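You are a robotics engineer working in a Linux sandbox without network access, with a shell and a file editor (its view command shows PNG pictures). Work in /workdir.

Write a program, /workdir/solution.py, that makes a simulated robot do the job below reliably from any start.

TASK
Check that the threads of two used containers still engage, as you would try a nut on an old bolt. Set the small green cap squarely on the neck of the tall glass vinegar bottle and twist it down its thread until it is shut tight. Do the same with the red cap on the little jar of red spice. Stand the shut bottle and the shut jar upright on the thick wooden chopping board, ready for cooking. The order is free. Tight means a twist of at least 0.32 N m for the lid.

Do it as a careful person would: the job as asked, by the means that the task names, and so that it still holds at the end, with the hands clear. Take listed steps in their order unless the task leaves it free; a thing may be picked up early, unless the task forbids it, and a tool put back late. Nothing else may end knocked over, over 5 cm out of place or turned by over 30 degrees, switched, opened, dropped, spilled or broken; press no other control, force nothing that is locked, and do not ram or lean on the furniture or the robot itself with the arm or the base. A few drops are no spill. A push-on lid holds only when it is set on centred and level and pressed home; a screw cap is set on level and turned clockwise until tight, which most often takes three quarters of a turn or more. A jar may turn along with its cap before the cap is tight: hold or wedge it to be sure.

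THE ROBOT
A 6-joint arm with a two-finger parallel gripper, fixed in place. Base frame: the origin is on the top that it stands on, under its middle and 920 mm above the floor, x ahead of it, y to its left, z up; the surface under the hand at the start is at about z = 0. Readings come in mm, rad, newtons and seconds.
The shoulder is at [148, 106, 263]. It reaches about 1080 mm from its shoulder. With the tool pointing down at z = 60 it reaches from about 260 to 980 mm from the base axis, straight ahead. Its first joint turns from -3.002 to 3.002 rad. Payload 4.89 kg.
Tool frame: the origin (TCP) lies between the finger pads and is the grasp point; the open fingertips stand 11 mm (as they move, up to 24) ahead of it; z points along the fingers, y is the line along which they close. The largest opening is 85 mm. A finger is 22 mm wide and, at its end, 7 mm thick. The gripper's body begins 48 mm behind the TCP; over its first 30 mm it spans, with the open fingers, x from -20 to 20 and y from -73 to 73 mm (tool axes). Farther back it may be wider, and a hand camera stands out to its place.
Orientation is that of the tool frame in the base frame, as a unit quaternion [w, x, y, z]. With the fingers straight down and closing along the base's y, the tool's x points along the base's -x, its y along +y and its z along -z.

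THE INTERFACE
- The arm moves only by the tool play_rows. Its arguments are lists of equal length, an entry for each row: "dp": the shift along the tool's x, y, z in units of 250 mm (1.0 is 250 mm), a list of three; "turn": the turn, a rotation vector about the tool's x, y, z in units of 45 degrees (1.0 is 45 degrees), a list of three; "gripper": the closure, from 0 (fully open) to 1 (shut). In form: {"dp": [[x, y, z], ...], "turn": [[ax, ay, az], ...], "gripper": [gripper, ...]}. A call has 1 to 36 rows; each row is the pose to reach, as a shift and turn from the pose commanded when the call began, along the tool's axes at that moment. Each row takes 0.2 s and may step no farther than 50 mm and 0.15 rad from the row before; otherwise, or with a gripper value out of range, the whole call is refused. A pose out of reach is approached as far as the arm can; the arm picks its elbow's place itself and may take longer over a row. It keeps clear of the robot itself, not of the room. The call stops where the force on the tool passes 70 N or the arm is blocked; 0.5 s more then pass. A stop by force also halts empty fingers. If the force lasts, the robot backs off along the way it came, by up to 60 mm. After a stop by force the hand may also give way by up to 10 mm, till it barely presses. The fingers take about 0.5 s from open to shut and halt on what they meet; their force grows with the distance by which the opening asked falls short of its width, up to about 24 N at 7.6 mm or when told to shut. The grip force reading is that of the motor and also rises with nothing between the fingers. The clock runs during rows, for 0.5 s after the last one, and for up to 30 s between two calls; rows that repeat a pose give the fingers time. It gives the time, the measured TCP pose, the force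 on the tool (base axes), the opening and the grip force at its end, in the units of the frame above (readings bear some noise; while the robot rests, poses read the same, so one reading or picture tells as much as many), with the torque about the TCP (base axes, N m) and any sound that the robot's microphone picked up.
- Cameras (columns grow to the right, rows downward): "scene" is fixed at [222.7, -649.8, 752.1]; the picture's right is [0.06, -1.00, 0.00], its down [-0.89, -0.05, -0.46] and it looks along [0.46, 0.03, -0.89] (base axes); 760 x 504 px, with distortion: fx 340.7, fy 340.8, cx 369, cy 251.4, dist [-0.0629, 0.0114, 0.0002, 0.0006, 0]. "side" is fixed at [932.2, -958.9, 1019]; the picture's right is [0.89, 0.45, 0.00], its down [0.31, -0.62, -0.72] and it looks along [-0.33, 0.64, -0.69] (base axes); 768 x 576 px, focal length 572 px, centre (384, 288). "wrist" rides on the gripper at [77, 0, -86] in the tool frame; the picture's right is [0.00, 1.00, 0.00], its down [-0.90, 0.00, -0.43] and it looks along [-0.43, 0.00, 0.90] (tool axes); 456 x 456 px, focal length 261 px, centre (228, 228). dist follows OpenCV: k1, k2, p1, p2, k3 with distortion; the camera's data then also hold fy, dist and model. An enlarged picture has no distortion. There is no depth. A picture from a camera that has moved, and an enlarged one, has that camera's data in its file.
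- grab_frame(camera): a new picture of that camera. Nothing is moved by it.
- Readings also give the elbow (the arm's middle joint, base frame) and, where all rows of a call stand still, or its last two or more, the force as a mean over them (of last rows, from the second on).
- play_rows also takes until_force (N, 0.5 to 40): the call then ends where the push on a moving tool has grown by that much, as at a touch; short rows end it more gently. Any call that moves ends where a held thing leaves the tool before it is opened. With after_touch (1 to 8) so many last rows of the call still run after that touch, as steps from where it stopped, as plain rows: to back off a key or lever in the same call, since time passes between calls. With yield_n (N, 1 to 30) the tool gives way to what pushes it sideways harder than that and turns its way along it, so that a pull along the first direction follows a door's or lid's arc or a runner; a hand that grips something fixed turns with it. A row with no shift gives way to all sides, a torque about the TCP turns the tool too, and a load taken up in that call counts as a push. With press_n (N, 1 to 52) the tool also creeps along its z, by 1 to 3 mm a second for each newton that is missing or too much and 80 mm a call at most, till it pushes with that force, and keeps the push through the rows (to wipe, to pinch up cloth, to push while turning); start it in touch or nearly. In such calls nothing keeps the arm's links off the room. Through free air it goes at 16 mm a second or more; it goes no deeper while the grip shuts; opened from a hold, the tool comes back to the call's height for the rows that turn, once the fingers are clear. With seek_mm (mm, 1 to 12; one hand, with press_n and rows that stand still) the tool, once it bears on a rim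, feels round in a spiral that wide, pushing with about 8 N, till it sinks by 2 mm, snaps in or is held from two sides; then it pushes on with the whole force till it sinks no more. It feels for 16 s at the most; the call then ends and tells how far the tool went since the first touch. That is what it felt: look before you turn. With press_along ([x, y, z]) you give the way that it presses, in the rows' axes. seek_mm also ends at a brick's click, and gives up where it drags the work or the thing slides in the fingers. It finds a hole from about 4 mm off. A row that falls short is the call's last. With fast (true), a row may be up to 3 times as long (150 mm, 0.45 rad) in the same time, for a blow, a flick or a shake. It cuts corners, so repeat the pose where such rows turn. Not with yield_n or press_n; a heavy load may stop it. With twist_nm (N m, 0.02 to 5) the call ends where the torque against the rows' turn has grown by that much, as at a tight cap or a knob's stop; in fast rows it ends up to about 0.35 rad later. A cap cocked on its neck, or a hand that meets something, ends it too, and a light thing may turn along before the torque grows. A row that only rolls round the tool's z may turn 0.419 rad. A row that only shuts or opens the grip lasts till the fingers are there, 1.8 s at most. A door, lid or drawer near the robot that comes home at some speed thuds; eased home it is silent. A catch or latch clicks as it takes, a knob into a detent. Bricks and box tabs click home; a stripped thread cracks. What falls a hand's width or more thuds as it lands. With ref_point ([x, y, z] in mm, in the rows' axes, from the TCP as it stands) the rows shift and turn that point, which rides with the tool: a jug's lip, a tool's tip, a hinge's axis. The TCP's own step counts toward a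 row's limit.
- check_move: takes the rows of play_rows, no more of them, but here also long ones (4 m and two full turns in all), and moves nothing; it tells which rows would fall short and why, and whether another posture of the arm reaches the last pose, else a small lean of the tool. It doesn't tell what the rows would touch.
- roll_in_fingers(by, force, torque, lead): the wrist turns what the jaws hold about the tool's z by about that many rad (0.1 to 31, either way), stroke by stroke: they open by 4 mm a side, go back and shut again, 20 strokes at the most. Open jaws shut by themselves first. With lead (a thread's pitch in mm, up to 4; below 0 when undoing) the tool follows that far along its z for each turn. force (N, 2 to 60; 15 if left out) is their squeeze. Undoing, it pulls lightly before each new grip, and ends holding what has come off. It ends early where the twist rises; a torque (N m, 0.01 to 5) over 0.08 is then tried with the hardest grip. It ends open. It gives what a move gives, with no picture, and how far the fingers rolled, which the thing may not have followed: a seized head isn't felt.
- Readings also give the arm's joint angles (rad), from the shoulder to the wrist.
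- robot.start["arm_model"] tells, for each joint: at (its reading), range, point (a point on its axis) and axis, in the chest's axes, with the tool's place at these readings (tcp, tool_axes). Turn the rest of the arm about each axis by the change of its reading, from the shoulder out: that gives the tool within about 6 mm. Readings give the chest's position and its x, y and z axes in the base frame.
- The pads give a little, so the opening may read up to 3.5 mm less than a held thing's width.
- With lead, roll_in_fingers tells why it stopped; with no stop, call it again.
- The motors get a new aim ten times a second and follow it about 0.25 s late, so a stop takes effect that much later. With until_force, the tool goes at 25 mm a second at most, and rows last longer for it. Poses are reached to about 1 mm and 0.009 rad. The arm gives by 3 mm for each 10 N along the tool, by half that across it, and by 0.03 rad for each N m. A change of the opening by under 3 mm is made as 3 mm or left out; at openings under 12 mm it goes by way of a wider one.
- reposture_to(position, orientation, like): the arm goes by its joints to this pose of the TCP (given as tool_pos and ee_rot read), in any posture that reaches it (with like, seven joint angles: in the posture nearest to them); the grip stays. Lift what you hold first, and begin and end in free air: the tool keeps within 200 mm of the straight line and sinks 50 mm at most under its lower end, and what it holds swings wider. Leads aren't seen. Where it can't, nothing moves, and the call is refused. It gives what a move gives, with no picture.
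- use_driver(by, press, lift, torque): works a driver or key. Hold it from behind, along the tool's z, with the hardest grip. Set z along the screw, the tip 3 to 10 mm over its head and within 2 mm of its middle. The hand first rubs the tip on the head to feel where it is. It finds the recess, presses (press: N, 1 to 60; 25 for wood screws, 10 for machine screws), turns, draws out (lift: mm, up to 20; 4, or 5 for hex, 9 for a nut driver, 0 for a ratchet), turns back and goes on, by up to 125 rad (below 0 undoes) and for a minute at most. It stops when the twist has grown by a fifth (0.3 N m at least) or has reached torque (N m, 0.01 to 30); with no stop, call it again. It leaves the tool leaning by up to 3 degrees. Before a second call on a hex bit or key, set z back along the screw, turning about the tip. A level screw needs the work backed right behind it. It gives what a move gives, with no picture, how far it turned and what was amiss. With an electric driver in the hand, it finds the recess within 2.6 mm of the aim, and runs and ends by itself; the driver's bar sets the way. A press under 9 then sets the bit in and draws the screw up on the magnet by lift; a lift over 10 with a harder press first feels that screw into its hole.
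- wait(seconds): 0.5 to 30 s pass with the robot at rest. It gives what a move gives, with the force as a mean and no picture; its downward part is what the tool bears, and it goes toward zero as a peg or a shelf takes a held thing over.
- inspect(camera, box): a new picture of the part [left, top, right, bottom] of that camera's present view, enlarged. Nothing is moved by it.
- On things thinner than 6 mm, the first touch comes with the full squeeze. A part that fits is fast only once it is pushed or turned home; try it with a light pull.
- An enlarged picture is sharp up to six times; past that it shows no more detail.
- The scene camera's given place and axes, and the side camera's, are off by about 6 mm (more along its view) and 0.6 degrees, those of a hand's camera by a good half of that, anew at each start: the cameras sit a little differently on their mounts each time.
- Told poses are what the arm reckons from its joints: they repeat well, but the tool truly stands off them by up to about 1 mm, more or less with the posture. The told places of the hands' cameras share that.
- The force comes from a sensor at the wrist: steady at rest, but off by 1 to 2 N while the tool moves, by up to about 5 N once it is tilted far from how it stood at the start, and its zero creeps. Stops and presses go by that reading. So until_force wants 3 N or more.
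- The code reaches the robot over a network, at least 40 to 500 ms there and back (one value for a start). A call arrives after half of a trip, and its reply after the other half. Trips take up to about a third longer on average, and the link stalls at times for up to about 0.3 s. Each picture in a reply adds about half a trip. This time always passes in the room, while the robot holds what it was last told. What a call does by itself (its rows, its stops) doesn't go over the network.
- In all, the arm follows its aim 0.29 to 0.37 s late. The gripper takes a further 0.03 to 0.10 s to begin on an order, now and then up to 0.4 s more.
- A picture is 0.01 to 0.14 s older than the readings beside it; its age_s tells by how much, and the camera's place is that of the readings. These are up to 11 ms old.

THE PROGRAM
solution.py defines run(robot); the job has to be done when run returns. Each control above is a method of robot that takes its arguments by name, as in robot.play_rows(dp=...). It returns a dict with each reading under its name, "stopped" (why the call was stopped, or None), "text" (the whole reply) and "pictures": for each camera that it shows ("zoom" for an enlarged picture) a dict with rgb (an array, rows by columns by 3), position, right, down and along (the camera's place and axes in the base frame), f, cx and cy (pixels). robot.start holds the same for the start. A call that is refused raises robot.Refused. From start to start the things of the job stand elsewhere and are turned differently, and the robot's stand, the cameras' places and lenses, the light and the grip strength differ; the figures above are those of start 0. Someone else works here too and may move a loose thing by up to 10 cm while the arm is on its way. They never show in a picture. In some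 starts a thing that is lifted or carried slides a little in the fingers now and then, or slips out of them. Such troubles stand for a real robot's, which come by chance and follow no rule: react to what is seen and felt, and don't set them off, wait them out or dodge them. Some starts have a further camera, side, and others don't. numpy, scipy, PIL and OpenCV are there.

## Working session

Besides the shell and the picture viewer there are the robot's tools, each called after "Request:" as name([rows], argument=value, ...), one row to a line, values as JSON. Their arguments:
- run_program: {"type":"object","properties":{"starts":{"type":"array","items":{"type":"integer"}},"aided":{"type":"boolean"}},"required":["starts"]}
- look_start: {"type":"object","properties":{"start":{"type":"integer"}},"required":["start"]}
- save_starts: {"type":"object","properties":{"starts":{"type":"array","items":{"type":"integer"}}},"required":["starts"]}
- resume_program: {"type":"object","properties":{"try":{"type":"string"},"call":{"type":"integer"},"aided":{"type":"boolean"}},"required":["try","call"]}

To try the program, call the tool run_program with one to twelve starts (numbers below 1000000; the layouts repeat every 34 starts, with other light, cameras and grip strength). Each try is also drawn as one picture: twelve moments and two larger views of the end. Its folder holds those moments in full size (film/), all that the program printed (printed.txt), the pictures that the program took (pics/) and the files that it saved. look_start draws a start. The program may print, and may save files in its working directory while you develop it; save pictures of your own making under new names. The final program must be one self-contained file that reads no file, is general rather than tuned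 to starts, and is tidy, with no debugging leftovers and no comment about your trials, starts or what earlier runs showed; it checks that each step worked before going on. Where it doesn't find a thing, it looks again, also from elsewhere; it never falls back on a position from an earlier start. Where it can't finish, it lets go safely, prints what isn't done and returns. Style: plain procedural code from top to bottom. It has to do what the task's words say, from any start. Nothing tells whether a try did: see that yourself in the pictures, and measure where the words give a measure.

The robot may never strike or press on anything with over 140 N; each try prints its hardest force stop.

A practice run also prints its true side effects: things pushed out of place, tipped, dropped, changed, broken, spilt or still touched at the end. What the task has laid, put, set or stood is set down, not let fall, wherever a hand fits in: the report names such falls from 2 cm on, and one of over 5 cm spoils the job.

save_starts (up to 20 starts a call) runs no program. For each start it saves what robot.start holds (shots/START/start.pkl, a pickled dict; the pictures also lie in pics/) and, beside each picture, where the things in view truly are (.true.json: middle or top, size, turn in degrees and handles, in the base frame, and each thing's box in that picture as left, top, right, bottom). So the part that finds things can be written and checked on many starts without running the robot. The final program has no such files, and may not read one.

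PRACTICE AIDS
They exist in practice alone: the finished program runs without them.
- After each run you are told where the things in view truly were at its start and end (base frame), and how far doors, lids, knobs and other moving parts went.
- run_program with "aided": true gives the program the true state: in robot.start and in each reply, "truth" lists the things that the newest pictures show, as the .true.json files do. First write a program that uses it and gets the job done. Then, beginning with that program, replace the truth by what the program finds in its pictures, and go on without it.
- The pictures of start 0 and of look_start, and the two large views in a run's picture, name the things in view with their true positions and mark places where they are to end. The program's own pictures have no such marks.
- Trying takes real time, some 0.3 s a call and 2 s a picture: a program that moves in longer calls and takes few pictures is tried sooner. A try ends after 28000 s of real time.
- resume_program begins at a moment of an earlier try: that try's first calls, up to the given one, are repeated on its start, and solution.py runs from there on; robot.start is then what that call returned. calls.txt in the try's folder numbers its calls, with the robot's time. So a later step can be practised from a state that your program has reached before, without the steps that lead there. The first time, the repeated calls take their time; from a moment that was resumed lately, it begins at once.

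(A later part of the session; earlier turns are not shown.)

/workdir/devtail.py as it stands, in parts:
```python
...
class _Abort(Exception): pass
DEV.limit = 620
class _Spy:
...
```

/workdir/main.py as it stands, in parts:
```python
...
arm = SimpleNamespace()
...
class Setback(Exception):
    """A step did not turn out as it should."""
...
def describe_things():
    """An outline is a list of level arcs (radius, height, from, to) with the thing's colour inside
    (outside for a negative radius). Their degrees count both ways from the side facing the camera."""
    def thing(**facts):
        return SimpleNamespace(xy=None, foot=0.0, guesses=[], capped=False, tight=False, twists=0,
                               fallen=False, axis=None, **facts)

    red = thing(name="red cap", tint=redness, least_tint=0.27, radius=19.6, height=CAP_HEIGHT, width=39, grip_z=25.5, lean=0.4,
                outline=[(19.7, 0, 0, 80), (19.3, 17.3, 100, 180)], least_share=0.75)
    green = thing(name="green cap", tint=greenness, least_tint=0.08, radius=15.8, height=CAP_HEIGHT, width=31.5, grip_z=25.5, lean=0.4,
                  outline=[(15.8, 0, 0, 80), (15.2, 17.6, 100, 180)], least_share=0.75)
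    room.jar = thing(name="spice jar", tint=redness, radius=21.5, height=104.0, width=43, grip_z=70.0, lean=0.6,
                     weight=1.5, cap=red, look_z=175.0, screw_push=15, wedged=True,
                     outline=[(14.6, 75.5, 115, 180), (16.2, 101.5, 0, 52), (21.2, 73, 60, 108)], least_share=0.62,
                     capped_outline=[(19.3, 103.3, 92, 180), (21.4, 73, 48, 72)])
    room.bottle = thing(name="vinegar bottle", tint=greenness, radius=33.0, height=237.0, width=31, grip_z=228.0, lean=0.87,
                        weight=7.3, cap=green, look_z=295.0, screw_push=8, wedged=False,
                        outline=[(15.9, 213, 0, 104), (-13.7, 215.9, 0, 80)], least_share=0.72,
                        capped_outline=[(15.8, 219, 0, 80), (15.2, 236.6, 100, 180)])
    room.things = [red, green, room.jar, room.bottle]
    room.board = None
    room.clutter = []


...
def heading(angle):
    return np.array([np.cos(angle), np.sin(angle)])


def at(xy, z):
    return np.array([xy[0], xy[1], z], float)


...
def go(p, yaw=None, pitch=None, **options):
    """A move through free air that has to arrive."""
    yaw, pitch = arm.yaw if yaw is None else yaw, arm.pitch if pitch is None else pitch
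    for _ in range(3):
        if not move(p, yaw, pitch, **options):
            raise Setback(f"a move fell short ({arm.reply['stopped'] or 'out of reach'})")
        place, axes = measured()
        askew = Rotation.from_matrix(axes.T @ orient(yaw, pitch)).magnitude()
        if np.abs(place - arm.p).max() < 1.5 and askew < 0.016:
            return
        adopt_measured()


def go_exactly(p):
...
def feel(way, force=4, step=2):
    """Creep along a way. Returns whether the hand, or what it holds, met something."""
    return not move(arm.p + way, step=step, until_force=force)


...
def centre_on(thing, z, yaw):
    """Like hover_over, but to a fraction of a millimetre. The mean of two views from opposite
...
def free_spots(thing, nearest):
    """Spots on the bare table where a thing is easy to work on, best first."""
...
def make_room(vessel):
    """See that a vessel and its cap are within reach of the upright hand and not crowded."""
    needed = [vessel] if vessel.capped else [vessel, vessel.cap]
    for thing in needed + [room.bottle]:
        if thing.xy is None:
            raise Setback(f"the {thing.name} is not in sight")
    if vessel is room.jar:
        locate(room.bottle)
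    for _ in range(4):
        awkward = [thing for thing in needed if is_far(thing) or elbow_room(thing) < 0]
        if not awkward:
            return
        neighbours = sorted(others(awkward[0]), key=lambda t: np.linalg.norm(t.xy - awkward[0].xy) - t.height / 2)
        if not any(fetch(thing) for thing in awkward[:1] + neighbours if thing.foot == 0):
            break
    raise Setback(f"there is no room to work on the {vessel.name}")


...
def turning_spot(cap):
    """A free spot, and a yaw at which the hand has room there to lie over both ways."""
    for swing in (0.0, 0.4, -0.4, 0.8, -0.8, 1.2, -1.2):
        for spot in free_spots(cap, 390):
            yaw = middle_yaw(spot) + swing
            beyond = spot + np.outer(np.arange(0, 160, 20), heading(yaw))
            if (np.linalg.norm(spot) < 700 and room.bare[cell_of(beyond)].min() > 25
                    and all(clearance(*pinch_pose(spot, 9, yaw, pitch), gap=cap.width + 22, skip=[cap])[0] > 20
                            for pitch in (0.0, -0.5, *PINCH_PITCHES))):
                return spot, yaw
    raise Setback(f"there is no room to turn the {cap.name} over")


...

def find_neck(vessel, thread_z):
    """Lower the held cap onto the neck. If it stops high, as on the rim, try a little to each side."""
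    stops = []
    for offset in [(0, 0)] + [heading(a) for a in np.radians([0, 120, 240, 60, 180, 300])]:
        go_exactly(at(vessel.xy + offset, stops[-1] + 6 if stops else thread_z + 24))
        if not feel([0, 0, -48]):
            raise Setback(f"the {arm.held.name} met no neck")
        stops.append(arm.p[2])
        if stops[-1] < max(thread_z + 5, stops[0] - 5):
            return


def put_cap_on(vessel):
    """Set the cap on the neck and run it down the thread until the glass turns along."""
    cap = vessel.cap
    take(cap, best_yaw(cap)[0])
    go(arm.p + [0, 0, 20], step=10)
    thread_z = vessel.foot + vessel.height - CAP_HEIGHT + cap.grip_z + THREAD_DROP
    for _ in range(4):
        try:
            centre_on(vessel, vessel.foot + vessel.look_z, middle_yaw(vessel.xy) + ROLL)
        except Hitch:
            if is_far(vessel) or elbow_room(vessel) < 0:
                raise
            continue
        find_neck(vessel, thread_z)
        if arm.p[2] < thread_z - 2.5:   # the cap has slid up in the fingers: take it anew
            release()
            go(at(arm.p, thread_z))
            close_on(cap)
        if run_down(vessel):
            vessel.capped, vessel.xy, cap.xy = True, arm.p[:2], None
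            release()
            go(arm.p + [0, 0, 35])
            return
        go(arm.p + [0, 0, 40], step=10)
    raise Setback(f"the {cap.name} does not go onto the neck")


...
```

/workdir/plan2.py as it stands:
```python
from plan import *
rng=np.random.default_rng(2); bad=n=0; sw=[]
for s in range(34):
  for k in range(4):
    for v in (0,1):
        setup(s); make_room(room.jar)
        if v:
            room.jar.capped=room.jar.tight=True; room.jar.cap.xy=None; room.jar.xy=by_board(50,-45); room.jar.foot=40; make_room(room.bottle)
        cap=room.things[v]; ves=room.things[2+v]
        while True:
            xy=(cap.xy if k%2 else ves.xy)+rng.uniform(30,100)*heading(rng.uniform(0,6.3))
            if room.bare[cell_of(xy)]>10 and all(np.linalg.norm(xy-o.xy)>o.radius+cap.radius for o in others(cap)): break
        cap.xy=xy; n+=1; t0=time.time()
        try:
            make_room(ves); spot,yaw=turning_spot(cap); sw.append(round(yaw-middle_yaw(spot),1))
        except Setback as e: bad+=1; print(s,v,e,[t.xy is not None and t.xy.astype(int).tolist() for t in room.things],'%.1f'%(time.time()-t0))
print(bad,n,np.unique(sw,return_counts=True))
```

Request:
run_program(starts=[9,15,32,27,1,2,0,3,5,7], aided=true)

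```text
start 9: the program crashed; ended at 387 s after 215 calls; force stops 0; side effects: vinegar/cap is still touched; picture: runs/025_start9/film.png
truly, at the start (base frame, mm): vinegar bottle middle [708.0, -61.0, 117.0], turned 69.0 degrees; spice jar middle [497.0, 81.0, 50.0], turned 126.0 degrees; chopping board middle [422.0, -410.0, 20.0], turned 180.0 degrees
truly, at the end (base frame, mm): vinegar bottle middle [712.0, -56.0, 117.0], turned 177.0 degrees; spice jar middle [497.0, 81.0, 50.0], turned 126.0 degrees; chopping board middle [422.0, -410.0, 20.0], turned 180.0 degrees; lid middle [717.0, -63.0, 285.0], turned -82.0 degrees; lid middle [530.0, -50.0, 9.0], turned 180.0 degrees; peeled potato middle [569.0, -290.0, 63.0], turned -161.0 degrees
Traceback (most recent call last):
  File "solution.py", line 1209, in run
    else: offsets(room.things[what[0]], what[1])
          ~~~~~~~^^^^^^^^^^^^^^^^^^^^^^^^^^^^^^^
  File "solution.py", line 1201, in offsets
    put_cap_on(vessel); tighten(vessel)
    ~~~~~~~~~~^^^^^^^^
  File "solution.py", line 1126, in g
    try: r = f(*a, **k)
             ~^^^^^^^^^
  File "solution.py", line 934, in put_cap_on
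    raise Setback(f"the {cap.name} does not go onto the neck")
<run_path>.Setback: the green cap does not go onto the neck

start 15: the program ran to its end; ended at 149 s after 84 calls; force stops 0; side effects: none; picture: runs/025_start15/film.png
truly, at the start (base frame, mm): vinegar bottle middle [704.0, -23.0, 117.0], turned -92.0 degrees; spice jar middle [638.0, -106.0, 50.0], turned 82.0 degrees; chopping board middle [372.0, -460.0, 20.0], turned 180.0 degrees; peeled potato middle [519.0, -340.0, 63.0], turned -161.0 degrees; glass water bowl middle [382.0, -460.0, 83.0], turned -180.0 degrees; lid middle [480.0, -100.0, 9.0], turned 180.0 degrees
truly, at the end (base frame, mm): vinegar bottle middle [705.0, -23.0, 117.0], turned -144.0 degrees; spice jar middle [638.0, -106.0, 50.0], turned 82.0 degrees; chopping board middle [372.0, -460.0, 20.0], turned 180.0 degrees; lid middle [705.0, -23.0, 228.0], turned -44.0 degrees; lid middle [480.0, -100.0, 9.0], turned 180.0 degrees; peeled potato middle [519.0, -340.0, 63.0], turned -161.0 degrees

start 32: the program ran to its end; ended at 137 s after 97 calls; force stops 0; side effects: none; picture: runs/025_start32/film.png
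truly, at the start (base frame, mm): vinegar bottle middle [755.0, 40.0, 117.0], turned -102.0 degrees; spice jar middle [547.0, -58.0, 50.0], turned -90.0 degrees; chopping board middle [372.0, -460.0, 20.0], turned 180.0 degrees
truly, at the end (base frame, mm): vinegar bottle middle [759.0, 38.0, 117.0], turned -165.0 degrees; spice jar middle [547.0, -58.0, 50.0], turned -90.0 degrees; chopping board middle [372.0, -460.0, 20.0], turned 180.0 degrees; lid middle [759.0, 38.0, 228.0], turned -28.0 degrees; lid middle [480.0, -100.0, 9.0], turned 180.0 degrees

start 27: the program ran to its end; ended at 135 s after 90 calls; force stops 0; side effects: none; picture: runs/025_start27/film.png
truly, at the start (base frame, mm): vinegar bottle middle [811.0, -65.0, 117.0], turned -157.0 degrees; spice jar middle [484.0, 29.0, 50.0], turned -149.0 degrees; chopping board middle [372.0, -410.0, 20.0], turned 180.0 degrees; peeled potato middle [519.0, -290.0, 63.0], turned -161.0 degrees; glass water bowl middle [382.0, -410.0, 83.0], turned 180.0 degrees; lid middle [480.0, -50.0, 9.0], turned 180.0 degrees
truly, at the end (base frame, mm): vinegar bottle middle [812.0, -68.0, 117.0], turned 153.0 degrees; spice jar middle [484.0, 29.0, 50.0], turned -149.0 degrees; chopping board middle [372.0, -410.0, 20.0], turned 180.0 degrees; lid middle [812.0, -68.0, 228.0], turned -18.0 degrees; cloth drawer middle [800.0, -60.0, -139.0], slid to 0.0 (shut 0.0, open 350.0); lid middle [480.0, -50.0, 9.0], turned 180.0 degrees; woven placemat middle [802.0, -391.0, 1.0], its own corners [[997.0, -151.0, 1.0], [607.0, -151.0, 1.0], [607.0, -631.0, 1.0], [997.0, -631.0, 1.0]], 100% lying open; peeled potato middle [519.0, -290.0, 63.0], turned -161.0 degrees
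truly, parts that move: cloth drawer slides from 0 (shut) to 350 (open) mm: 0 at the start, 0 to 0 on the way, 0 at the end

start 1: the program ran to its end; ended at 182 s after 133 calls; force stops 0; side effects: none; picture: runs/025_start1/film.png
truly, at the start (base frame, mm): vinegar bottle middle [896.0, -61.0, 117.0], turned -171.0 degrees; spice jar middle [667.0, 4.0, 50.0], turned 143.0 degrees; chopping board middle [422.0, -460.0, 20.0], turned 180.0 degrees; peeled potato middle [569.0, -340.0, 63.0], turned -161.0 degrees; glass water bowl middle [432.0, -460.0, 83.0], turned 180.0 degrees; lid middle [530.0, -100.0, 9.0], turned 180.0 degrees
truly, at the end (base frame, mm): vinegar bottle middle [896.0, -61.0, 117.0], turned -171.0 degrees; spice jar middle [463.0, -224.0, 50.0], turned 9.0 degrees; chopping board middle [421.0, -462.0, 20.0], turned -180.0 degrees; lid middle [463.0, -224.0, 95.0], turned -59.0 degrees; peeled potato middle [570.0, -345.0, 63.0], turned -161.0 degrees; glass water bowl middle [431.0, -462.0, 83.0], turned -180.0 degrees; lid middle [780.0, -100.0, 9.0], turned 180.0 degrees; potato middle [84.0, -375.0, 72.0], turned 136.0 degrees; potato middle [95.0, -448.0, 88.0], turned -85.0 degrees
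truly, parts that move: cloth drawer slides from 0 (shut) to 350 (open) mm: 0 at the start, 0 to 0 on the way, 0 at the end

start 2: the program ran to its end; ended at 155 s after 109 calls; force stops 0; side effects: none; picture: runs/025_start2/film.png
truly, at the start (base frame, mm): vinegar bottle middle [960.0, 85.0, 117.0], turned -79.0 degrees; spice jar middle [675.0, 52.0, 50.0], turned 156.0 degrees; chopping board middle [422.0, -410.0, 20.0], turned 180.0 degrees
truly, at the end (base frame, mm): vinegar bottle middle [960.0, 85.0, 117.0], turned -79.0 degrees; spice jar middle [463.0, -172.0, 50.0], turned 34.0 degrees; chopping board middle [421.0, -411.0, 20.0], turned -180.0 degrees; lid middle [463.0, -172.0, 95.0], turned -49.0 degrees; peeled potato middle [568.0, -291.0, 63.0], turned -161.0 degrees; glass water bowl middle [432.0, -411.0, 83.0], turned -180.0 degrees; lid middle [780.0, -50.0, 9.0], turned 180.0 degrees; potato middle [84.0, -325.0, 72.0], turned 136.0 degrees; potato middle [95.0, -398.0, 88.0], turned -85.0 degrees

start 0: the program crashed; ended at 70 s after 45 calls; force stops 0; side effects: none; picture: runs/025_start0/film.png
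truly, at the start (base frame, mm): vinegar bottle middle [1021.0, 5.0, 117.0], turned 128.0 degrees; spice jar middle [573.0, -82.0, 50.0], turned 140.0 degrees; chopping board middle [322.0, -460.0, 20.0], turned 180.0 degrees; peeled potato middle [469.0, -340.0, 63.0], turned -161.0 degrees; lid middle [680.0, -100.0, 9.0], turned 180.0 degrees
truly, at the end (base frame, mm): vinegar bottle middle [1021.0, 5.0, 117.0], turned 128.0 degrees; spice jar middle [573.0, -82.0, 50.0], turned 140.0 degrees; chopping board middle [322.0, -460.0, 20.0], turned 180.0 degrees; lid middle [390.0, -90.0, 9.0], turned -130.0 degrees; peeled potato middle [469.0, -340.0, 63.0], turned -161.0 degrees; lid middle [680.0, -100.0, 9.0], turned 180.0 degrees; glass water bowl middle [332.0, -460.0, 83.0], turned 180.0 degrees
Traceback (most recent call last):
  File "solution.py", line 1208, in run
    if what[0] < 2: flips(room.things[what[0]], what[1])
                    ~~~~~^^^^^^^^^^^^^^^^^^^^^^^^^^^^^^^
  File "solution.py", line 1191, in flips
    turn_over(cap, 1); examine(cap)
    ~~~~~~~~~^^^^^^^^
  File "solution.py", line 861, in turn_over
    go(*pinch_pose(spot, z + 20, yaw, PINCH_PITCHES[0]), hold=1)
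    ~~^^^^^^^^^^^^^^^^^^^^^^^^^^^^^^^^^^^^^^^^^^^^^^^^^^^^^^^^^^
  File "solution.py", line 161, in go
    raise Setback(f"a move fell short ({arm.reply['stopped'] or 'out of reach'})")
<run_path>.Setback: a move fell short (out of reach)

start 3: the program ran to its end; ended at 250 s after 160 calls; force stops 0; side effects: none; picture: runs/025_start3/film.png
truly, at the start (base frame, mm): vinegar bottle middle [922.0, -94.0, 117.0], turned 154.0 degrees; spice jar middle [425.0, -10.0, 50.0], turned -149.0 degrees; chopping board middle [372.0, -460.0, 20.0], turned 180.0 degrees; lid middle [480.0, -100.0, 9.0], turned 180.0 degrees; peeled potato middle [519.0, -340.0, 63.0], turned -161.0 degrees
truly, at the end (base frame, mm): vinegar bottle middle [922.0, -94.0, 117.0], turned 154.0 degrees; spice jar middle [425.0, -10.0, 50.0], turned -149.0 degrees; chopping board middle [372.0, -460.0, 20.0], turned 180.0 degrees; lid middle [686.0, -94.0, 9.0], turned 168.0 degrees; lid middle [480.0, -100.0, 9.0], turned 180.0 degrees; cloth drawer middle [800.0, -109.0, -139.0], slid to 0.0 (shut 0.0, open 350.0); peeled potato middle [519.0, -340.0, 63.0], turned -161.0 degrees; woven placemat middle [803.0, -441.0, 1.0], its own corners [[998.0, -201.0, 1.0], [608.0, -201.0, 1.0], [608.0, -681.0, 1.0], [998.0, -681.0, 1.0]], 100% lying open
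truly, parts that move: cloth drawer slides from 0 (shut) to 350 (open) mm: 0 at the start, 0 to 0 on the way, 0 at the end

start 5: the program ran to its end; ended at 152 s after 104 calls; force stops 0; side effects: none; picture: runs/025_start5/film.png
truly, at the start (base frame, mm): vinegar bottle middle [1064.0, 48.0, 117.0], turned -124.0 degrees; spice jar middle [515.0, 127.0, 50.0], turned 37.0 degrees; chopping board middle [422.0, -410.0, 20.0], turned 180.0 degrees
truly, at the end (base frame, mm): vinegar bottle middle [1064.0, 48.0, 117.0], turned -124.0 degrees; spice jar middle [515.0, 127.0, 50.0], turned 37.0 degrees; chopping board middle [422.0, -410.0, 20.0], turned 180.0 degrees; lid middle [535.0, -49.0, 9.0], turned 18.0 degrees; peeled potato middle [569.0, -290.0, 63.0], turned -161.0 degrees; lid middle [780.0, -50.0, 9.0], turned 180.0 degrees; glass water bowl middle [432.0, -410.0, 83.0], turned 180.0 degrees; cloth drawer middle [850.0, -60.0, -139.0], slid to 0.0 (shut 0.0, open 350.0)
truly, parts that move: cloth drawer slides from 0 (shut) to 350 (open) mm: 0 at the start, 0 to 0 on the way, 0 at the end

start 7: the program ran to its end; ended at 168 s after 105 calls; force stops 0; side effects: none; picture: runs/025_start7/film.png
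truly, at the start (base frame, mm): vinegar bottle middle [940.0, -45.0, 117.0], turned -65.0 degrees; spice jar middle [824.0, -2.0, 50.0], turned 133.0 degrees; chopping board middle [422.0, -460.0, 20.0], turned 180.0 degrees; glass water bowl middle [432.0, -460.0, 83.0], turned -180.0 degrees; potato middle [95.0, -448.0, 88.0], turned -85.0 degrees; potato middle [84.0, -375.0, 72.0], turned 136.0 degrees; potato middle [43.0, -475.0, 77.0], turned 123.0 degrees; peeled potato middle [569.0, -340.0, 63.0], turned -161.0 degrees; potato middle [-6.0, -397.0, 83.0], turned -88.0 degrees; large glass bowl middle [16.0, -408.0, 59.0], turned 180.0 degrees; potato middle [11.0, -361.0, 34.0], turned -175.0 degrees; potato middle [18.0, -430.0, 34.0], turned 171.0 degrees
truly, at the end (base frame, mm): vinegar bottle middle [940.0, -45.0, 117.0], turned -65.0 degrees; spice jar middle [824.0, -2.0, 50.0], turned 133.0 degrees; chopping board middle [422.0, -460.0, 20.0], turned 180.0 degrees; lid middle [691.0, -89.0, 9.0], turned -177.0 degrees; lid middle [530.0, -100.0, 9.0], turned 180.0 degrees; peeled potato middle [569.0, -340.0, 63.0], turned -161.0 degrees; woven placemat middle [853.0, -441.0, 1.0], its own corners [[1048.0, -201.0, 1.0], [658.0, -201.0, 1.0], [658.0, -681.0, 1.0], [1048.0, -681.0, 1.0]], 100% lying open
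```

```bash
cd /workdir; ./lg 9 'centre_on|close_on|feel|run_down|move' 130 | head -48; for s in 15 32 27 1 2; do echo == $s; ./lg $s 'feel|run_down|tighten' 110; done; for s in 15 32 27; do ./lg $s ' move' 110 | tail -4; done; ./lg 0 'SPOT|SETB'
```

```text
 69 29 centre_on green [780. -50.2] e[-0. -0.2] cam [77.8 -1.3]
 83 33 close_on green cap gap 31.7 f 25.2 p [780.9 -50.5 27.6] true [780, -51, 9] t0
 126 44 centre_on vineg [708. -60.9] e[-0. 0.1] cam [77.4 -1.3]
 145 49 feel True [709.7 -60.4 260.6] F [0.2, 0.2, 0.7]
 153 51 feel True [710.4 -60.8 260.5] F [0.1, 0.3, 0.8]
 171 56 feel True [708.6 -60. 260.6] F [0.6, -0.2, 0.4]
 188 61 feel True [709.1 -62.4 260.6] F [0.5, -1.1, 0.4]
 205 66 feel True [709.7 -60.4 260.6] F [0.6, -0.9, 0]
 212 68 feel True [708.8 -61.1 260.6] F [0.3, -0.8, 0.3]
 229 73 feel True [710.2 -61.7 260.5] F [0.5, -0.2, 0.5]
 234 74 move [710.4 -61.7 260.5] yaw 2.59 F [-0.5, 0, 8.5] Mz 0.02 242] t0 turned 0
 256 76 move [710.6 -61.5 262.5] yaw -2.61 F [0.2, -0.3, 7.4] Mz 0.00 44] t0 turned 281
 279 78 move [711.1 -61.4 263. ] yaw 2.59 F [0.4, -0.1, 8] Mz 0.00 44] t0 turned 347
 279 78 run_down False true [703, -71, 119] t7 cap [712, -62, 244] t0 turned 347
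 318 90 centre_on vineg [704.8 -55.5] e[-0.2 0.5] cam [77.3 -1.3]
 327 92 feel True [706.6 -55.8 260.5] F [0.7, -1, 0.3]
 345 97 feel True [708. -55.6 260.7] F [0.5, -0.4, 0.3]
 352 99 feel True [706.2 -54.6 260.8] F [0, -1.1, 0.6]
 368 104 feel True [706.1 -56.3 260.5] F [0.6, -1.2, 0.5]
 378 107 feel True [707.1 -54.9 260.6] F [0.5, -0.8, -0.1]
 385 109 feel True [705.3 -55.9 260.5] F [0.3, -0.5, -0.1]
 401 114 feel True [707.9 -56.8 260.6] F [0.1, -0.7, 0.1]
 406 115 move [707.8 -56.7 260.5] yaw 2.60 F [0.7, -0.8, 7.5] Mz 0.01 242] t0 turned 0
 432 117 move [707.7 -56.5 262.2] yaw -2.60 F [-0.6, -0.2, 7.8] Mz 0.02 44] t0 turned 280
 458 119 move [707.8 -57.1 262.5] yaw 2.60 F [0.7, -0.9, 8.1] Mz 0.00 244] t0 turned 27
 458 119 run_down False true [703, -50, 118] t7 cap [709, -57, 244] t0 turned 27
 500 131 centre_on vineg [712.1 -60.4] e[0.1 -0.4] cam [77.3 -1.3]
 519 136 feel True [714. -59.9 260.5] F [0.3, -0.7, 0.1]
 533 141 feel True [714.3 -60.7 260.4] F [0.7, -1, -0.6]
 547 146 feel True [713.5 -59.3 260.5] F [-0.4, -0.6, 0.2]
 562 151 feel True [713.3 -60.5 260.6] F [0.2, -0.4, 0.5]
 574 156 feel True [713.8 -59. 260.5] F [0.1, -0.5, 1.1]
 590 161 feel True [712.5 -59.7 260.4] F [0.4, -0.1, 0]
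 597 163 feel True [714.1 -61.4 260.4] F [0.3, -0.4, 0.2]
 602 164 move [714.6 -61.4 260.2] yaw 2.61 F [-1.1, 0.8, 8.2] Mz 0.01 242] t1 turned 0
 627 166 move [714.1 -61.6 262.8] yaw -2.59 F [0.3, -0.5, 7.4] Mz 0.00 44] t1 turned 291
 652 168 move [714.5 -61.5 248.9] yaw 2.61 F [0.9, 0.5, 8.5] Mz -0.07 31] t0 turned 105
 652 168 run_down False true [715, -62, 117] t0 cap [715, -62, 231] t0 turned 105
 696 180 centre_on vineg [714.5 -61.1] e[0.5 -0.1] cam [77.6 -1.2]
 710 183 feel True [716.1 -60.9 257.2] F [0.5, -0.9, -0.5]
 725 188 feel True [716.9 -61.6 257.2] F [0.8, -0.5, 0.4]
 740 193 feel True [715.1 -59.9 257. ] F [0.2, -0.4, 0.6]
 755 198 feel True [716.2 -61.5 257.1] F [0.8, 0.3, 1]
 765 201 feel True [716.8 -59.6 257.2] F [0.2, -1.8, 0.3]
 781 206 feel True [715.2 -60.2 257.2] F [0.6, -0.8, 1]
 789 208 feel True [716.4 -62. 257.2] F [-0.1, -0.4, 0.3]
 793 209 move [716.7 -62. 257.1] yaw 2.60 F [-1.6, -0.3, 8.2] Mz 0.02 242] t0 turned 0
 818 211 move [716.8 -62.1 259.2] yaw -2.60 F [-0.8, -0.6, 7.3] Mz 0.01 44] t1 turned 284
== 15
 144 52 feel True [702.1 -22.5 257.9] F [0.7, 0.1, 1.3]
 155 54 feel True [703.4 -22.2 246.5] F [1.2, -0.5, 0.6]
 185 57 run_down True true [704, -23, 117] t0 cap [704, -23, 228] t0 turned 255
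 257 84 tighten true [705, -23, 117] t0 cap [705, -23, 228] t0 turned 270 t=148
== 32
 103 49 feel True [754.9 41. 258.2] F [0, 0.4, 1.2]
 115 54 feel True [755.2 41.1 258.2] F [-0.1, 0.4, 0.7]
 126 59 feel True [754.3 41.3 258.4] F [0, 0.5, 0.6]
 140 64 feel True [753.9 39.1 246.5] F [0.5, 0.3, 1]
 162 67 run_down True true [757, 39, 117] t0 cap [757, 39, 228] t0 turned 249
 226 97 tighten true [759, 38, 117] t0 cap [759, 38, 228] t0 turned 270 t=137
== 27
 113 49 feel True [811.3 -66.2 258.1] F [0.4, 0, 1.2]
 126 54 feel True [811.1 -66. 258.2] F [0.6, -0.2, 0.8]
 142 59 feel True [810. -64.6 246.9] F [0.6, 0.8, 0.9]
 170 62 run_down True true [811, -67, 117] t0 cap [811, -67, 228] t0 turned 258
 234 90 tighten true [812, -68, 117] t0 cap [812, -68, 228] t0 turned 269 t=134
== 1
 107 50 feel True [667.8 4.8 125.3] F [-0.6, 0.5, 0.3]
 120 55 feel True [668.9 4. 125.3] F [-0.6, -0.1, -0.1]
 133 60 feel True [666.8 4.8 125.4] F [-0.3, 0.1, 0.9]
 149 65 feel True [667.1 4.2 113.9] F [-0.6, -0.1, -0.4]
 174 68 run_down True true [668, 4, 50] t0 cap [668, 4, 95] t0 turned 246
 244 91 feel True [452.5 -206.2 70.6] F [-0.3, -0.1, 0.2]
 253 93 feel True [452.4 -223.5 72.8] F [-0.1, 1.8, -2]
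 256 94 feel True [452.4 -223.1 70.6] F [-1.5, -0.6, 0.2]
 462 133 tighten true [463, -224, 50] t0 cap [463, -224, 95] t0 turned 269 t=181
== 2
 98 44 feel True [674.3 51.4 114.2] F [-0.2, 0.2, 0.2]
 119 47 run_down True true [676, 51, 50] t0 cap [676, 51, 95] t0 turned 247
 185 70 feel True [453. -152.9 70.2] F [0.3, -0.1, 0.7]
 195 72 feel True [452.4 -174.2 72.3] F [-0.2, -0.2, -2.5]
 199 73 feel True [452.6 -173.6 70.1] F [0, 0.3, -0.5]
 393 109 tighten true [463, -172, 50] t0 cap [463, -172, 95] t0 turned 271 t=154
 245 80 move [705.3 -23.7 187. ] yaw 1.02 F [-3.7, 1.1, 50.1] Mz 0.30 27] t0 turned 267
 249 81 move [705.3 -23.3 186.9] yaw 0.94 F [-2, 1.8, 52.3] Mz 0.46 27] t0 turned 270
 251 82 move [705.5 -23.2 186.9] yaw 0.86 F [-1.5, 1.6, 50.2] Mz 0.60 27] t0 turned 270
 254 83 move [705.3 -23.5 186.9] yaw 0.78 F [1.2, -0.5, 49.5] Mz 0.55 27] t0 turned 270
 215 93 move [757.6 35.6 186.8] yaw 0.96 F [-2.2, 0.2, 51.2] Mz 0.34 27] t0 turned 269
 217 94 move [757.8 35.8 186.8] yaw 0.88 F [-1.3, -0.1, 50.7] Mz 0.57 27] t0 turned 270
 219 95 move [757.6 36.1 186.7] yaw 0.80 F [1, 1.7, 52.3] Mz 0.51 27] t0 turned 271
 221 96 move [757.7 36.1 186.7] yaw 0.72 F [1.6, 1, 51] Mz 0.57 27] t0 turned 270
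 224 86 move [810.4 -68.3 188.5] yaw 0.99 F [-1.2, 1.1, 50.6] Mz 0.33 27] t0 turned 270
 226 87 move [811. -68. 188.5] yaw 0.91 F [-1.5, 2.5, 52.3] Mz 0.51 27] t0 turned 271
 228 88 move [810.8 -68.3 188.6] yaw 0.83 F [1.8, -1.4, 49.5] Mz 0.46 27] t0 turned 270
 231 89 move [810.9 -68.4 188.6] yaw 0.75 F [-1.1, -0.7, 51.9] Mz 0.59 27] t0 turned 271
 39 SPOT [390. -90.] 0.5312122946237453
```

```bash
cd /workdir && python - <<'E'
s=open('main.py').read()
a=s.index('def find_neck'); b=s.index('def put_cap_on')
s=s[:a]+'''def find_neck(vessel, thread_z):
    """Lower the held cap onto the neck. If it stops high, as on the rim, try a little to each side.
    A cap that stops high because it hangs low in the fingers takes the glass along when lifted."""
    stops = []
    for radius, count in ((0.0, 1), (1.0, 7), (2.0, 9)):
        for offset in radius * heading(4 * np.pi * np.arange(count) / count).T:
            go_exactly(at(vessel.xy + offset, stops[-1] + 6 if stops else thread_z + 24))
            caught = stops and arm.idle_force[2] - arm.reply["ft_force"][2] > 0.7 * vessel.weight
            if not feel([0, 0, -48]):
                raise Setback(f"the {arm.held.name} met no neck")
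            stops.append(arm.p[2])
            if caught or stops[-1] < max(thread_z + 5, stops[0] - 5):
                return


'''+s[b:]
s=s.replace("look_z=295.0, screw_push=8","look_z=295.0, screw_push=4")
s=s.replace("(0.0, 0.4, -0.4, 0.8, -0.8, 1.2, -1.2)","(0.0, 0.4, -0.4, 0.8, -0.8)").replace("free_spots(cap, 390)","free_spots(cap, 450)")
s=s.replace("    for _ in range(4):\n        try:\n            centre_on(vessel","    for _ in range(3):\n        try:\n            centre_on(vessel")
open('main.py','w').write(s)
E
python plan2.py; sed -i 's/^DEV.limit = 620/DEV.limit = 900/' devtail.py; ./mk
```

```text
9 1 there is no room to turn the green cap over [False, [796, -80], [472, -240], [590, 10]] 0.2
9 1 there is no room to turn the green cap over [False, [579, -74], [472, -240], [590, 10]] 0.2
9 1 there is no room to turn the green cap over [False, [785, 29], [472, -240], [590, 10]] 0.1
14 1 there is no room to turn the green cap over [False, [718, -6], [522, -290], [530, -30]] 0.3
18 1 there is no room to turn the green cap over [False, [776, -5], [472, -290], [590, -30]] 0.7
19 1 there is no room to turn the green cap over [False, [782, -9], [472, -290], [590, -30]] 0.4
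32 0 there is no room to turn the red cap over [[519, -119], [730, -100], [547, -58], [755, 40]] 0.1
32 0 there is no room to turn the red cap over [[443, -117], [730, -100], [547, -58], [755, 40]] 0.1
8 272 (array([0. , 0.4, 0.8]), array([236,  18,  10]))
```

Request:
run_program(starts=[12,21,4,9,19,20,23,25,26,28,29,30], aided=true)

```text
start 12: the program ran to its end; ended at 426 s after 262 calls; force stops 0; side effects: none; picture: runs/026_start12/film.png
truly, at the start (base frame, mm): vinegar bottle middle [900.0, -137.0, 117.0], turned -178.0 degrees; spice jar middle [811.0, 60.0, 50.0], turned 52.0 degrees; chopping board middle [422.0, -460.0, 20.0], turned 180.0 degrees; glass water bowl middle [432.0, -460.0, 83.0], turned -180.0 degrees; peeled potato middle [569.0, -340.0, 63.0], turned -161.0 degrees
truly, at the end (base frame, mm): vinegar bottle middle [350.0, -303.0, 157.0], turned 117.0 degrees; spice jar middle [450.0, -290.0, 90.0], turned -75.0 degrees; chopping board middle [421.0, -462.0, 20.0], turned -180.0 degrees; lid middle [350.0, -303.0, 268.0], turned -14.0 degrees; lid middle [450.0, -290.0, 135.0], turned -48.0 degrees; peeled potato middle [570.0, -344.0, 63.0], turned -161.0 degrees; glass water bowl middle [431.0, -462.0, 83.0], turned -180.0 degrees
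The spice jar is shut tight and stands on the board.
The vinegar bottle is shut tight and stands on the board.

start 21: the program ran to its end; ended at 424 s after 260 calls; force stops 0; side effects: none; picture: runs/026_start21/film.png
truly, at the start (base frame, mm): vinegar bottle middle [1112.0, -6.0, 117.0], turned 109.0 degrees; spice jar middle [491.0, -25.0, 50.0], turned -66.0 degrees; chopping board middle [472.0, -460.0, 20.0], turned 180.0 degrees; lid middle [580.0, -100.0, 9.0], turned 180.0 degrees
truly, at the end (base frame, mm): vinegar bottle middle [400.0, -301.0, 157.0], turned 47.0 degrees; spice jar middle [510.0, -289.0, 90.0], turned 150.0 degrees; chopping board middle [471.0, -462.0, 20.0], turned -180.0 degrees; lid middle [400.0, -301.0, 268.0], turned 2.0 degrees; lid middle [510.0, -289.0, 135.0], turned 170.0 degrees; peeled potato middle [618.0, -342.0, 63.0], turned -161.0 degrees; glass water bowl middle [481.0, -462.0, 83.0], turned -180.0 degrees
The spice jar is shut tight and stands on the board.
The vinegar bottle is shut tight and stands on the board.

start 4: the program ran to its end; ended at 394 s after 252 calls; force stops 0; side effects: none; picture: runs/026_start4/film.png
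truly, at the start (base frame, mm): vinegar bottle middle [965.0, 111.0, 117.0], turned 167.0 degrees; spice jar middle [882.0, -39.0, 50.0], turned 92.0 degrees; chopping board middle [472.0, -410.0, 20.0], turned 180.0 degrees
truly, at the end (base frame, mm): vinegar bottle middle [407.0, -253.0, 157.0], turned 110.0 degrees; spice jar middle [510.0, -240.0, 90.0], turned -13.0 degrees; chopping board middle [472.0, -410.0, 20.0], turned -180.0 degrees; lid middle [407.0, -253.0, 268.0], turned 6.0 degrees; lid middle [510.0, -240.0, 135.0], turned -38.0 degrees; peeled potato middle [618.0, -291.0, 63.0], turned -161.0 degrees; glass water bowl middle [482.0, -411.0, 83.0], turned -180.0 degrees
The spice jar is shut tight and stands on the board.
The vinegar bottle is shut tight and stands on the board.

start 9: the program ran to its end; ended at 448 s after 248 calls; force stops 0; side effects: none; picture: runs/026_start9/film.png
truly, at the start (base frame, mm): vinegar bottle middle [708.0, -61.0, 117.0], turned 69.0 degrees; spice jar middle [497.0, 81.0, 50.0], turned 126.0 degrees; chopping board middle [422.0, -410.0, 20.0], turned 180.0 degrees
truly, at the end (base frame, mm): vinegar bottle middle [356.0, -254.0, 157.0], turned 14.0 degrees; spice jar middle [456.0, -243.0, 90.0], turned 11.0 degrees; chopping board middle [422.0, -411.0, 20.0], turned -180.0 degrees; lid middle [356.0, -254.0, 268.0], turned -3.0 degrees; lid middle [456.0, -243.0, 135.0], turned -107.0 degrees; peeled potato middle [568.0, -291.0, 63.0], turned -161.0 degrees; glass water bowl middle [432.0, -411.0, 83.0], turned -180.0 degrees
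The spice jar is shut tight and stands on the board.
The vinegar bottle is shut tight and stands on the board.

start 19: the program ran to its end; ended at 404 s after 258 calls; force stops 0; side effects: none; picture: runs/026_start19/film.png
truly, at the start (base frame, mm): vinegar bottle middle [1090.0, 50.0, 117.0], turned -122.0 degrees; spice jar middle [643.0, -69.0, 50.0], turned 25.0 degrees; chopping board middle [422.0, -460.0, 20.0], turned 180.0 degrees; peeled potato middle [569.0, -340.0, 63.0], turned -161.0 degrees; lid middle [530.0, -100.0, 9.0], turned 180.0 degrees; glass water bowl middle [432.0, -460.0, 83.0], turned 180.0 degrees
truly, at the end (base frame, mm): vinegar bottle middle [357.0, -303.0, 157.0], turned 179.0 degrees; spice jar middle [456.0, -288.0, 90.0], turned -110.0 degrees; chopping board middle [421.0, -462.0, 20.0], turned -180.0 degrees; lid middle [357.0, -303.0, 268.0], turned -14.0 degrees; lid middle [456.0, -288.0, 135.0], turned -136.0 degrees; peeled potato middle [568.0, -342.0, 63.0], turned -161.0 degrees; glass water bowl middle [431.0, -462.0, 83.0], turned -180.0 degrees
truly, parts that move: cloth drawer slides from 0 (shut) to 350 (open) mm: 0 at the start, 0 to 0 on the way, 0 at the end
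The spice jar is shut tight and stands on the board.
The vinegar bottle is shut tight and stands on the board.

start 20: the program ran to its end; ended at 433 s after 258 calls; force stops 0; side effects: none; picture: runs/026_start20/film.png
truly, at the start (base frame, mm): vinegar bottle middle [871.0, 30.0, 117.0], turned -78.0 degrees; spice jar middle [644.0, 62.0, 50.0], turned -104.0 degrees; chopping board middle [472.0, -460.0, 20.0], turned 180.0 degrees; lid middle [580.0, -100.0, 9.0], turned 180.0 degrees; peeled potato middle [619.0, -340.0, 63.0], turned -161.0 degrees; lid middle [830.0, -100.0, 9.0], turned 180.0 degrees
truly, at the end (base frame, mm): vinegar bottle middle [403.0, -301.0, 157.0], turned -96.0 degrees; spice jar middle [503.0, -289.0, 90.0], turned 123.0 degrees; chopping board middle [471.0, -462.0, 20.0], turned -180.0 degrees; lid middle [403.0, -301.0, 268.0], turned 174.0 degrees; lid middle [503.0, -289.0, 135.0], turned -55.0 degrees; peeled potato middle [618.0, -342.0, 63.0], turned -161.0 degrees; glass water bowl middle [481.0, -462.0, 83.0], turned -180.0 degrees
truly, parts that move: cloth drawer slides from 0 (shut) to 350 (open) mm: 0 at the start, 0 to 0 on the way, 0 at the end
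The spice jar is shut tight and stands on the board.
The vinegar bottle is shut tight and stands on the board.

start 23: the program ran to its end; ended at 386 s after 267 calls; force stops 0; side effects: none; picture: runs/026_start23/film.png
truly, at the start (base frame, mm): vinegar bottle middle [1087.0, -119.0, 117.0], turned 16.0 degrees; spice jar middle [623.0, -53.0, 50.0], turned 103.0 degrees; chopping board middle [422.0, -460.0, 20.0], turned 180.0 degrees
truly, at the end (base frame, mm): vinegar bottle middle [354.0, -302.0, 157.0], turned -43.0 degrees; spice jar middle [463.0, -290.0, 90.0], turned -47.0 degrees; chopping board middle [421.0, -463.0, 20.0], turned -180.0 degrees; lid middle [354.0, -302.0, 268.0], turned -90.0 degrees; lid middle [463.0, -290.0, 135.0], turned -167.0 degrees; peeled potato middle [570.0, -345.0, 63.0], turned -161.0 degrees; glass water bowl middle [431.0, -462.0, 83.0], turned -180.0 degrees
truly, parts that move: cloth drawer slides from 0 (shut) to 350 (open) mm: 0 at the start, 0 to 0 on the way, 0 at the end
The spice jar is shut tight and stands on the board.
The vinegar bottle is shut tight and stands on the board.

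start 25: the program ran to its end; ended at 462 s after 265 calls; force stops 0; side effects: none; picture: runs/026_start25/film.png
truly, at the start (base frame, mm): vinegar bottle middle [1024.0, -146.0, 117.0], turned -15.0 degrees; spice jar middle [410.0, -58.0, 50.0], turned -12.0 degrees; chopping board middle [422.0, -460.0, 20.0], turned 180.0 degrees; glass water bowl middle [432.0, -460.0, 83.0], turned -180.0 degrees
truly, at the end (base frame, mm): vinegar bottle middle [353.0, -302.0, 157.0], turned -73.0 degrees; spice jar middle [463.0, -288.0, 90.0], turned -165.0 degrees; chopping board middle [421.0, -463.0, 20.0], turned -180.0 degrees; lid middle [353.0, -302.0, 268.0], turned -6.0 degrees; lid middle [463.0, -288.0, 135.0], turned 129.0 degrees; peeled potato middle [567.0, -343.0, 63.0], turned -161.0 degrees; glass water bowl middle [431.0, -463.0, 83.0], turned -180.0 degrees
The spice jar is shut tight and stands on the board.
The vinegar bottle is shut tight and stands on the board.

start 26: the program ran to its end; ended at 450 s after 271 calls; force stops 0; side effects: none; picture: runs/026_start26/film.png
truly, at the start (base frame, mm): vinegar bottle middle [1093.0, -22.0, 117.0], turned 104.0 degrees; spice jar middle [520.0, 103.0, 50.0], turned -91.0 degrees; chopping board middle [422.0, -410.0, 20.0], turned 180.0 degrees; peeled potato middle [569.0, -290.0, 63.0], turned -161.0 degrees; lid middle [530.0, -50.0, 9.0], turned 180.0 degrees; glass water bowl middle [432.0, -410.0, 83.0], turned 180.0 degrees; lid middle [780.0, -50.0, 9.0], turned 180.0 degrees
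truly, at the end (base frame, mm): vinegar bottle middle [349.0, -252.0, 157.0], turned 45.0 degrees; spice jar middle [449.0, -240.0, 90.0], turned 132.0 degrees; chopping board middle [421.0, -412.0, 20.0], turned -180.0 degrees; lid middle [349.0, -252.0, 268.0], turned -90.0 degrees; lid middle [449.0, -240.0, 135.0], turned -100.0 degrees; peeled potato middle [570.0, -295.0, 63.0], turned -161.0 degrees; glass water bowl middle [431.0, -412.0, 83.0], turned -180.0 degrees
The spice jar is shut tight and stands on the board.
The vinegar bottle is shut tight and stands on the board.

start 28: the program ran to its end; ended at 380 s after 247 calls; force stops 0; side effects: none; picture: runs/026_start28/film.png
truly, at the start (base frame, mm): vinegar bottle middle [921.0, 33.0, 117.0], turned 170.0 degrees; spice jar middle [667.0, -6.0, 50.0], turned -71.0 degrees; chopping board middle [372.0, -460.0, 20.0], turned 180.0 degrees
truly, at the end (base frame, mm): vinegar bottle middle [305.0, -303.0, 157.0], turned 112.0 degrees; spice jar middle [405.0, -290.0, 90.0], turned -168.0 degrees; chopping board middle [372.0, -460.0, 20.0], turned -180.0 degrees; lid middle [305.0, -303.0, 268.0], turned 11.0 degrees; lid middle [405.0, -290.0, 135.0], turned -19.0 degrees; peeled potato middle [519.0, -340.0, 63.0], turned -161.0 degrees; glass water bowl middle [382.0, -460.0, 83.0], turned -180.0 degrees
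The spice jar is shut tight and stands on the board.
The vinegar bottle is shut tight and stands on the board.

start 29: the program ran to its end; ended at 469 s after 255 calls; force stops 0; side effects: none; picture: runs/026_start29/film.png
truly, at the start (base frame, mm): vinegar bottle middle [914.0, -141.0, 117.0], turned 71.0 degrees; spice jar middle [476.0, -53.0, 50.0], turned 88.0 degrees; chopping board middle [472.0, -460.0, 20.0], turned 180.0 degrees; lid middle [580.0, -100.0, 9.0], turned 180.0 degrees
truly, at the end (base frame, mm): vinegar bottle middle [400.0, -303.0, 157.0], turned 13.0 degrees; spice jar middle [511.0, -289.0, 90.0], turned -47.0 degrees; chopping board middle [471.0, -461.0, 20.0], turned -180.0 degrees; lid middle [400.0, -303.0, 268.0], turned 8.0 degrees; lid middle [511.0, -289.0, 135.0], turned 167.0 degrees; peeled potato middle [618.0, -342.0, 63.0], turned -161.0 degrees; glass water bowl middle [481.0, -461.0, 83.0], turned -180.0 degrees
The spice jar is shut tight and stands on the board.
The vinegar bottle is shut tight and stands on the board.

start 30: the program ran to its end; ended at 399 s after 260 calls; force stops 0; side effects: none; picture: runs/026_start30/film.png
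truly, at the start (base frame, mm): vinegar bottle middle [940.0, -140.0, 117.0], turned -64.0 degrees; spice jar middle [691.0, 76.0, 50.0], turned -101.0 degrees; chopping board middle [472.0, -460.0, 20.0], turned 180.0 degrees
truly, at the end (base frame, mm): vinegar bottle middle [401.0, -302.0, 157.0], turned -131.0 degrees; spice jar middle [501.0, -290.0, 90.0], turned 131.0 degrees; chopping board middle [471.0, -461.0, 20.0], turned -180.0 degrees; lid middle [401.0, -302.0, 268.0], turned -2.0 degrees; lid middle [501.0, -290.0, 135.0], turned -50.0 degrees; peeled potato middle [620.0, -344.0, 63.0], turned -161.0 degrees; glass water bowl middle [481.0, -462.0, 83.0], turned -180.0 degrees
The spice jar is shut tight and stands on the board.
The vinegar bottle is shut tight and stands on the board.
```

```bash
cd /workdir; for s in 12 21 4 9 19 20 23 25 26 28 29 30; do echo -n "$s: "; ./lg $s 'stand_on|run_down' 200 | sed -E 's/.*(stand_on|run_down [A-Za-z]+).*turned ([0-9]+).*/\1 \2/' | tr '\n' ';'; echo; ./lg $s 'SETB|!!|fit_outline|False p' 130; ./lg $s 'centre_on (spice|vineg)|feel|run_down' 90 | awk '/centre_on/{n=0} /feel/{n++; z=$0} /run_down/{if(n>1) print "   hops",n,z}'; done
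```

```text
12: run_down True 247;stand_on 270;run_down True 249;stand_on 270;
 212 66 hangs_free False p [773.3 31.3 85.9] dF [2.7 0.5 1.2] M [-0.16, 0.01, 0.01] true [776, 32, 50] t2 cap 
21: run_down True 248;stand_on 270;run_down True 249;stand_on 270;
4: run_down True 247;stand_on 270;run_down True 251;stand_on 271;
 140 45 fit_outline reach 16 share 0.80 shift [0.9 -0.5]
9: run_down True 246;stand_on 268;run_down True 251;stand_on 270;
 262 74 hangs_free False p [480. -14. 84.7] dF [0.4 1.8 2.5] M [0.07, 0.11, 0] true [482, -13, 51] t4 cap
19: run_down True 246;stand_on 269;run_down True 251;stand_on 271;
 111 39 fit_outline reach 30 share 0.80 shift [5.5 -2.3]
 118 41 fit_outline reach 16 share 0.82 shift [-1.1 -1.1]
20: run_down True 246;stand_on 269;run_down True 292;stand_on 32;
 152 49 fit_outline reach 16 share 0.80 shift [-2.3 -0.3]
23: run_down True 247;stand_on 271;run_down True 252;stand_on 270;
 130 49 fit_outline reach 16 share 0.82 shift [1.3 -2. ]
25: run_down True 248;stand_on 271;run_down True 252;stand_on 269;
 133 43 fit_outline reach 16 share 0.68 shift [0.1 -0.9]
26: run_down True 247;stand_on 270;run_down True 251;stand_on 270;
 682 152 fit_outline reach 24 share 0.85 shift [4.9 0. ]
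28: run_down True 246;stand_on 269;run_down True 252;stand_on 270;
29: run_down True 248;stand_on 270;run_down True 253;stand_on 270;
30: run_down True 247;stand_on 271;run_down True 250;stand_on 270;
```

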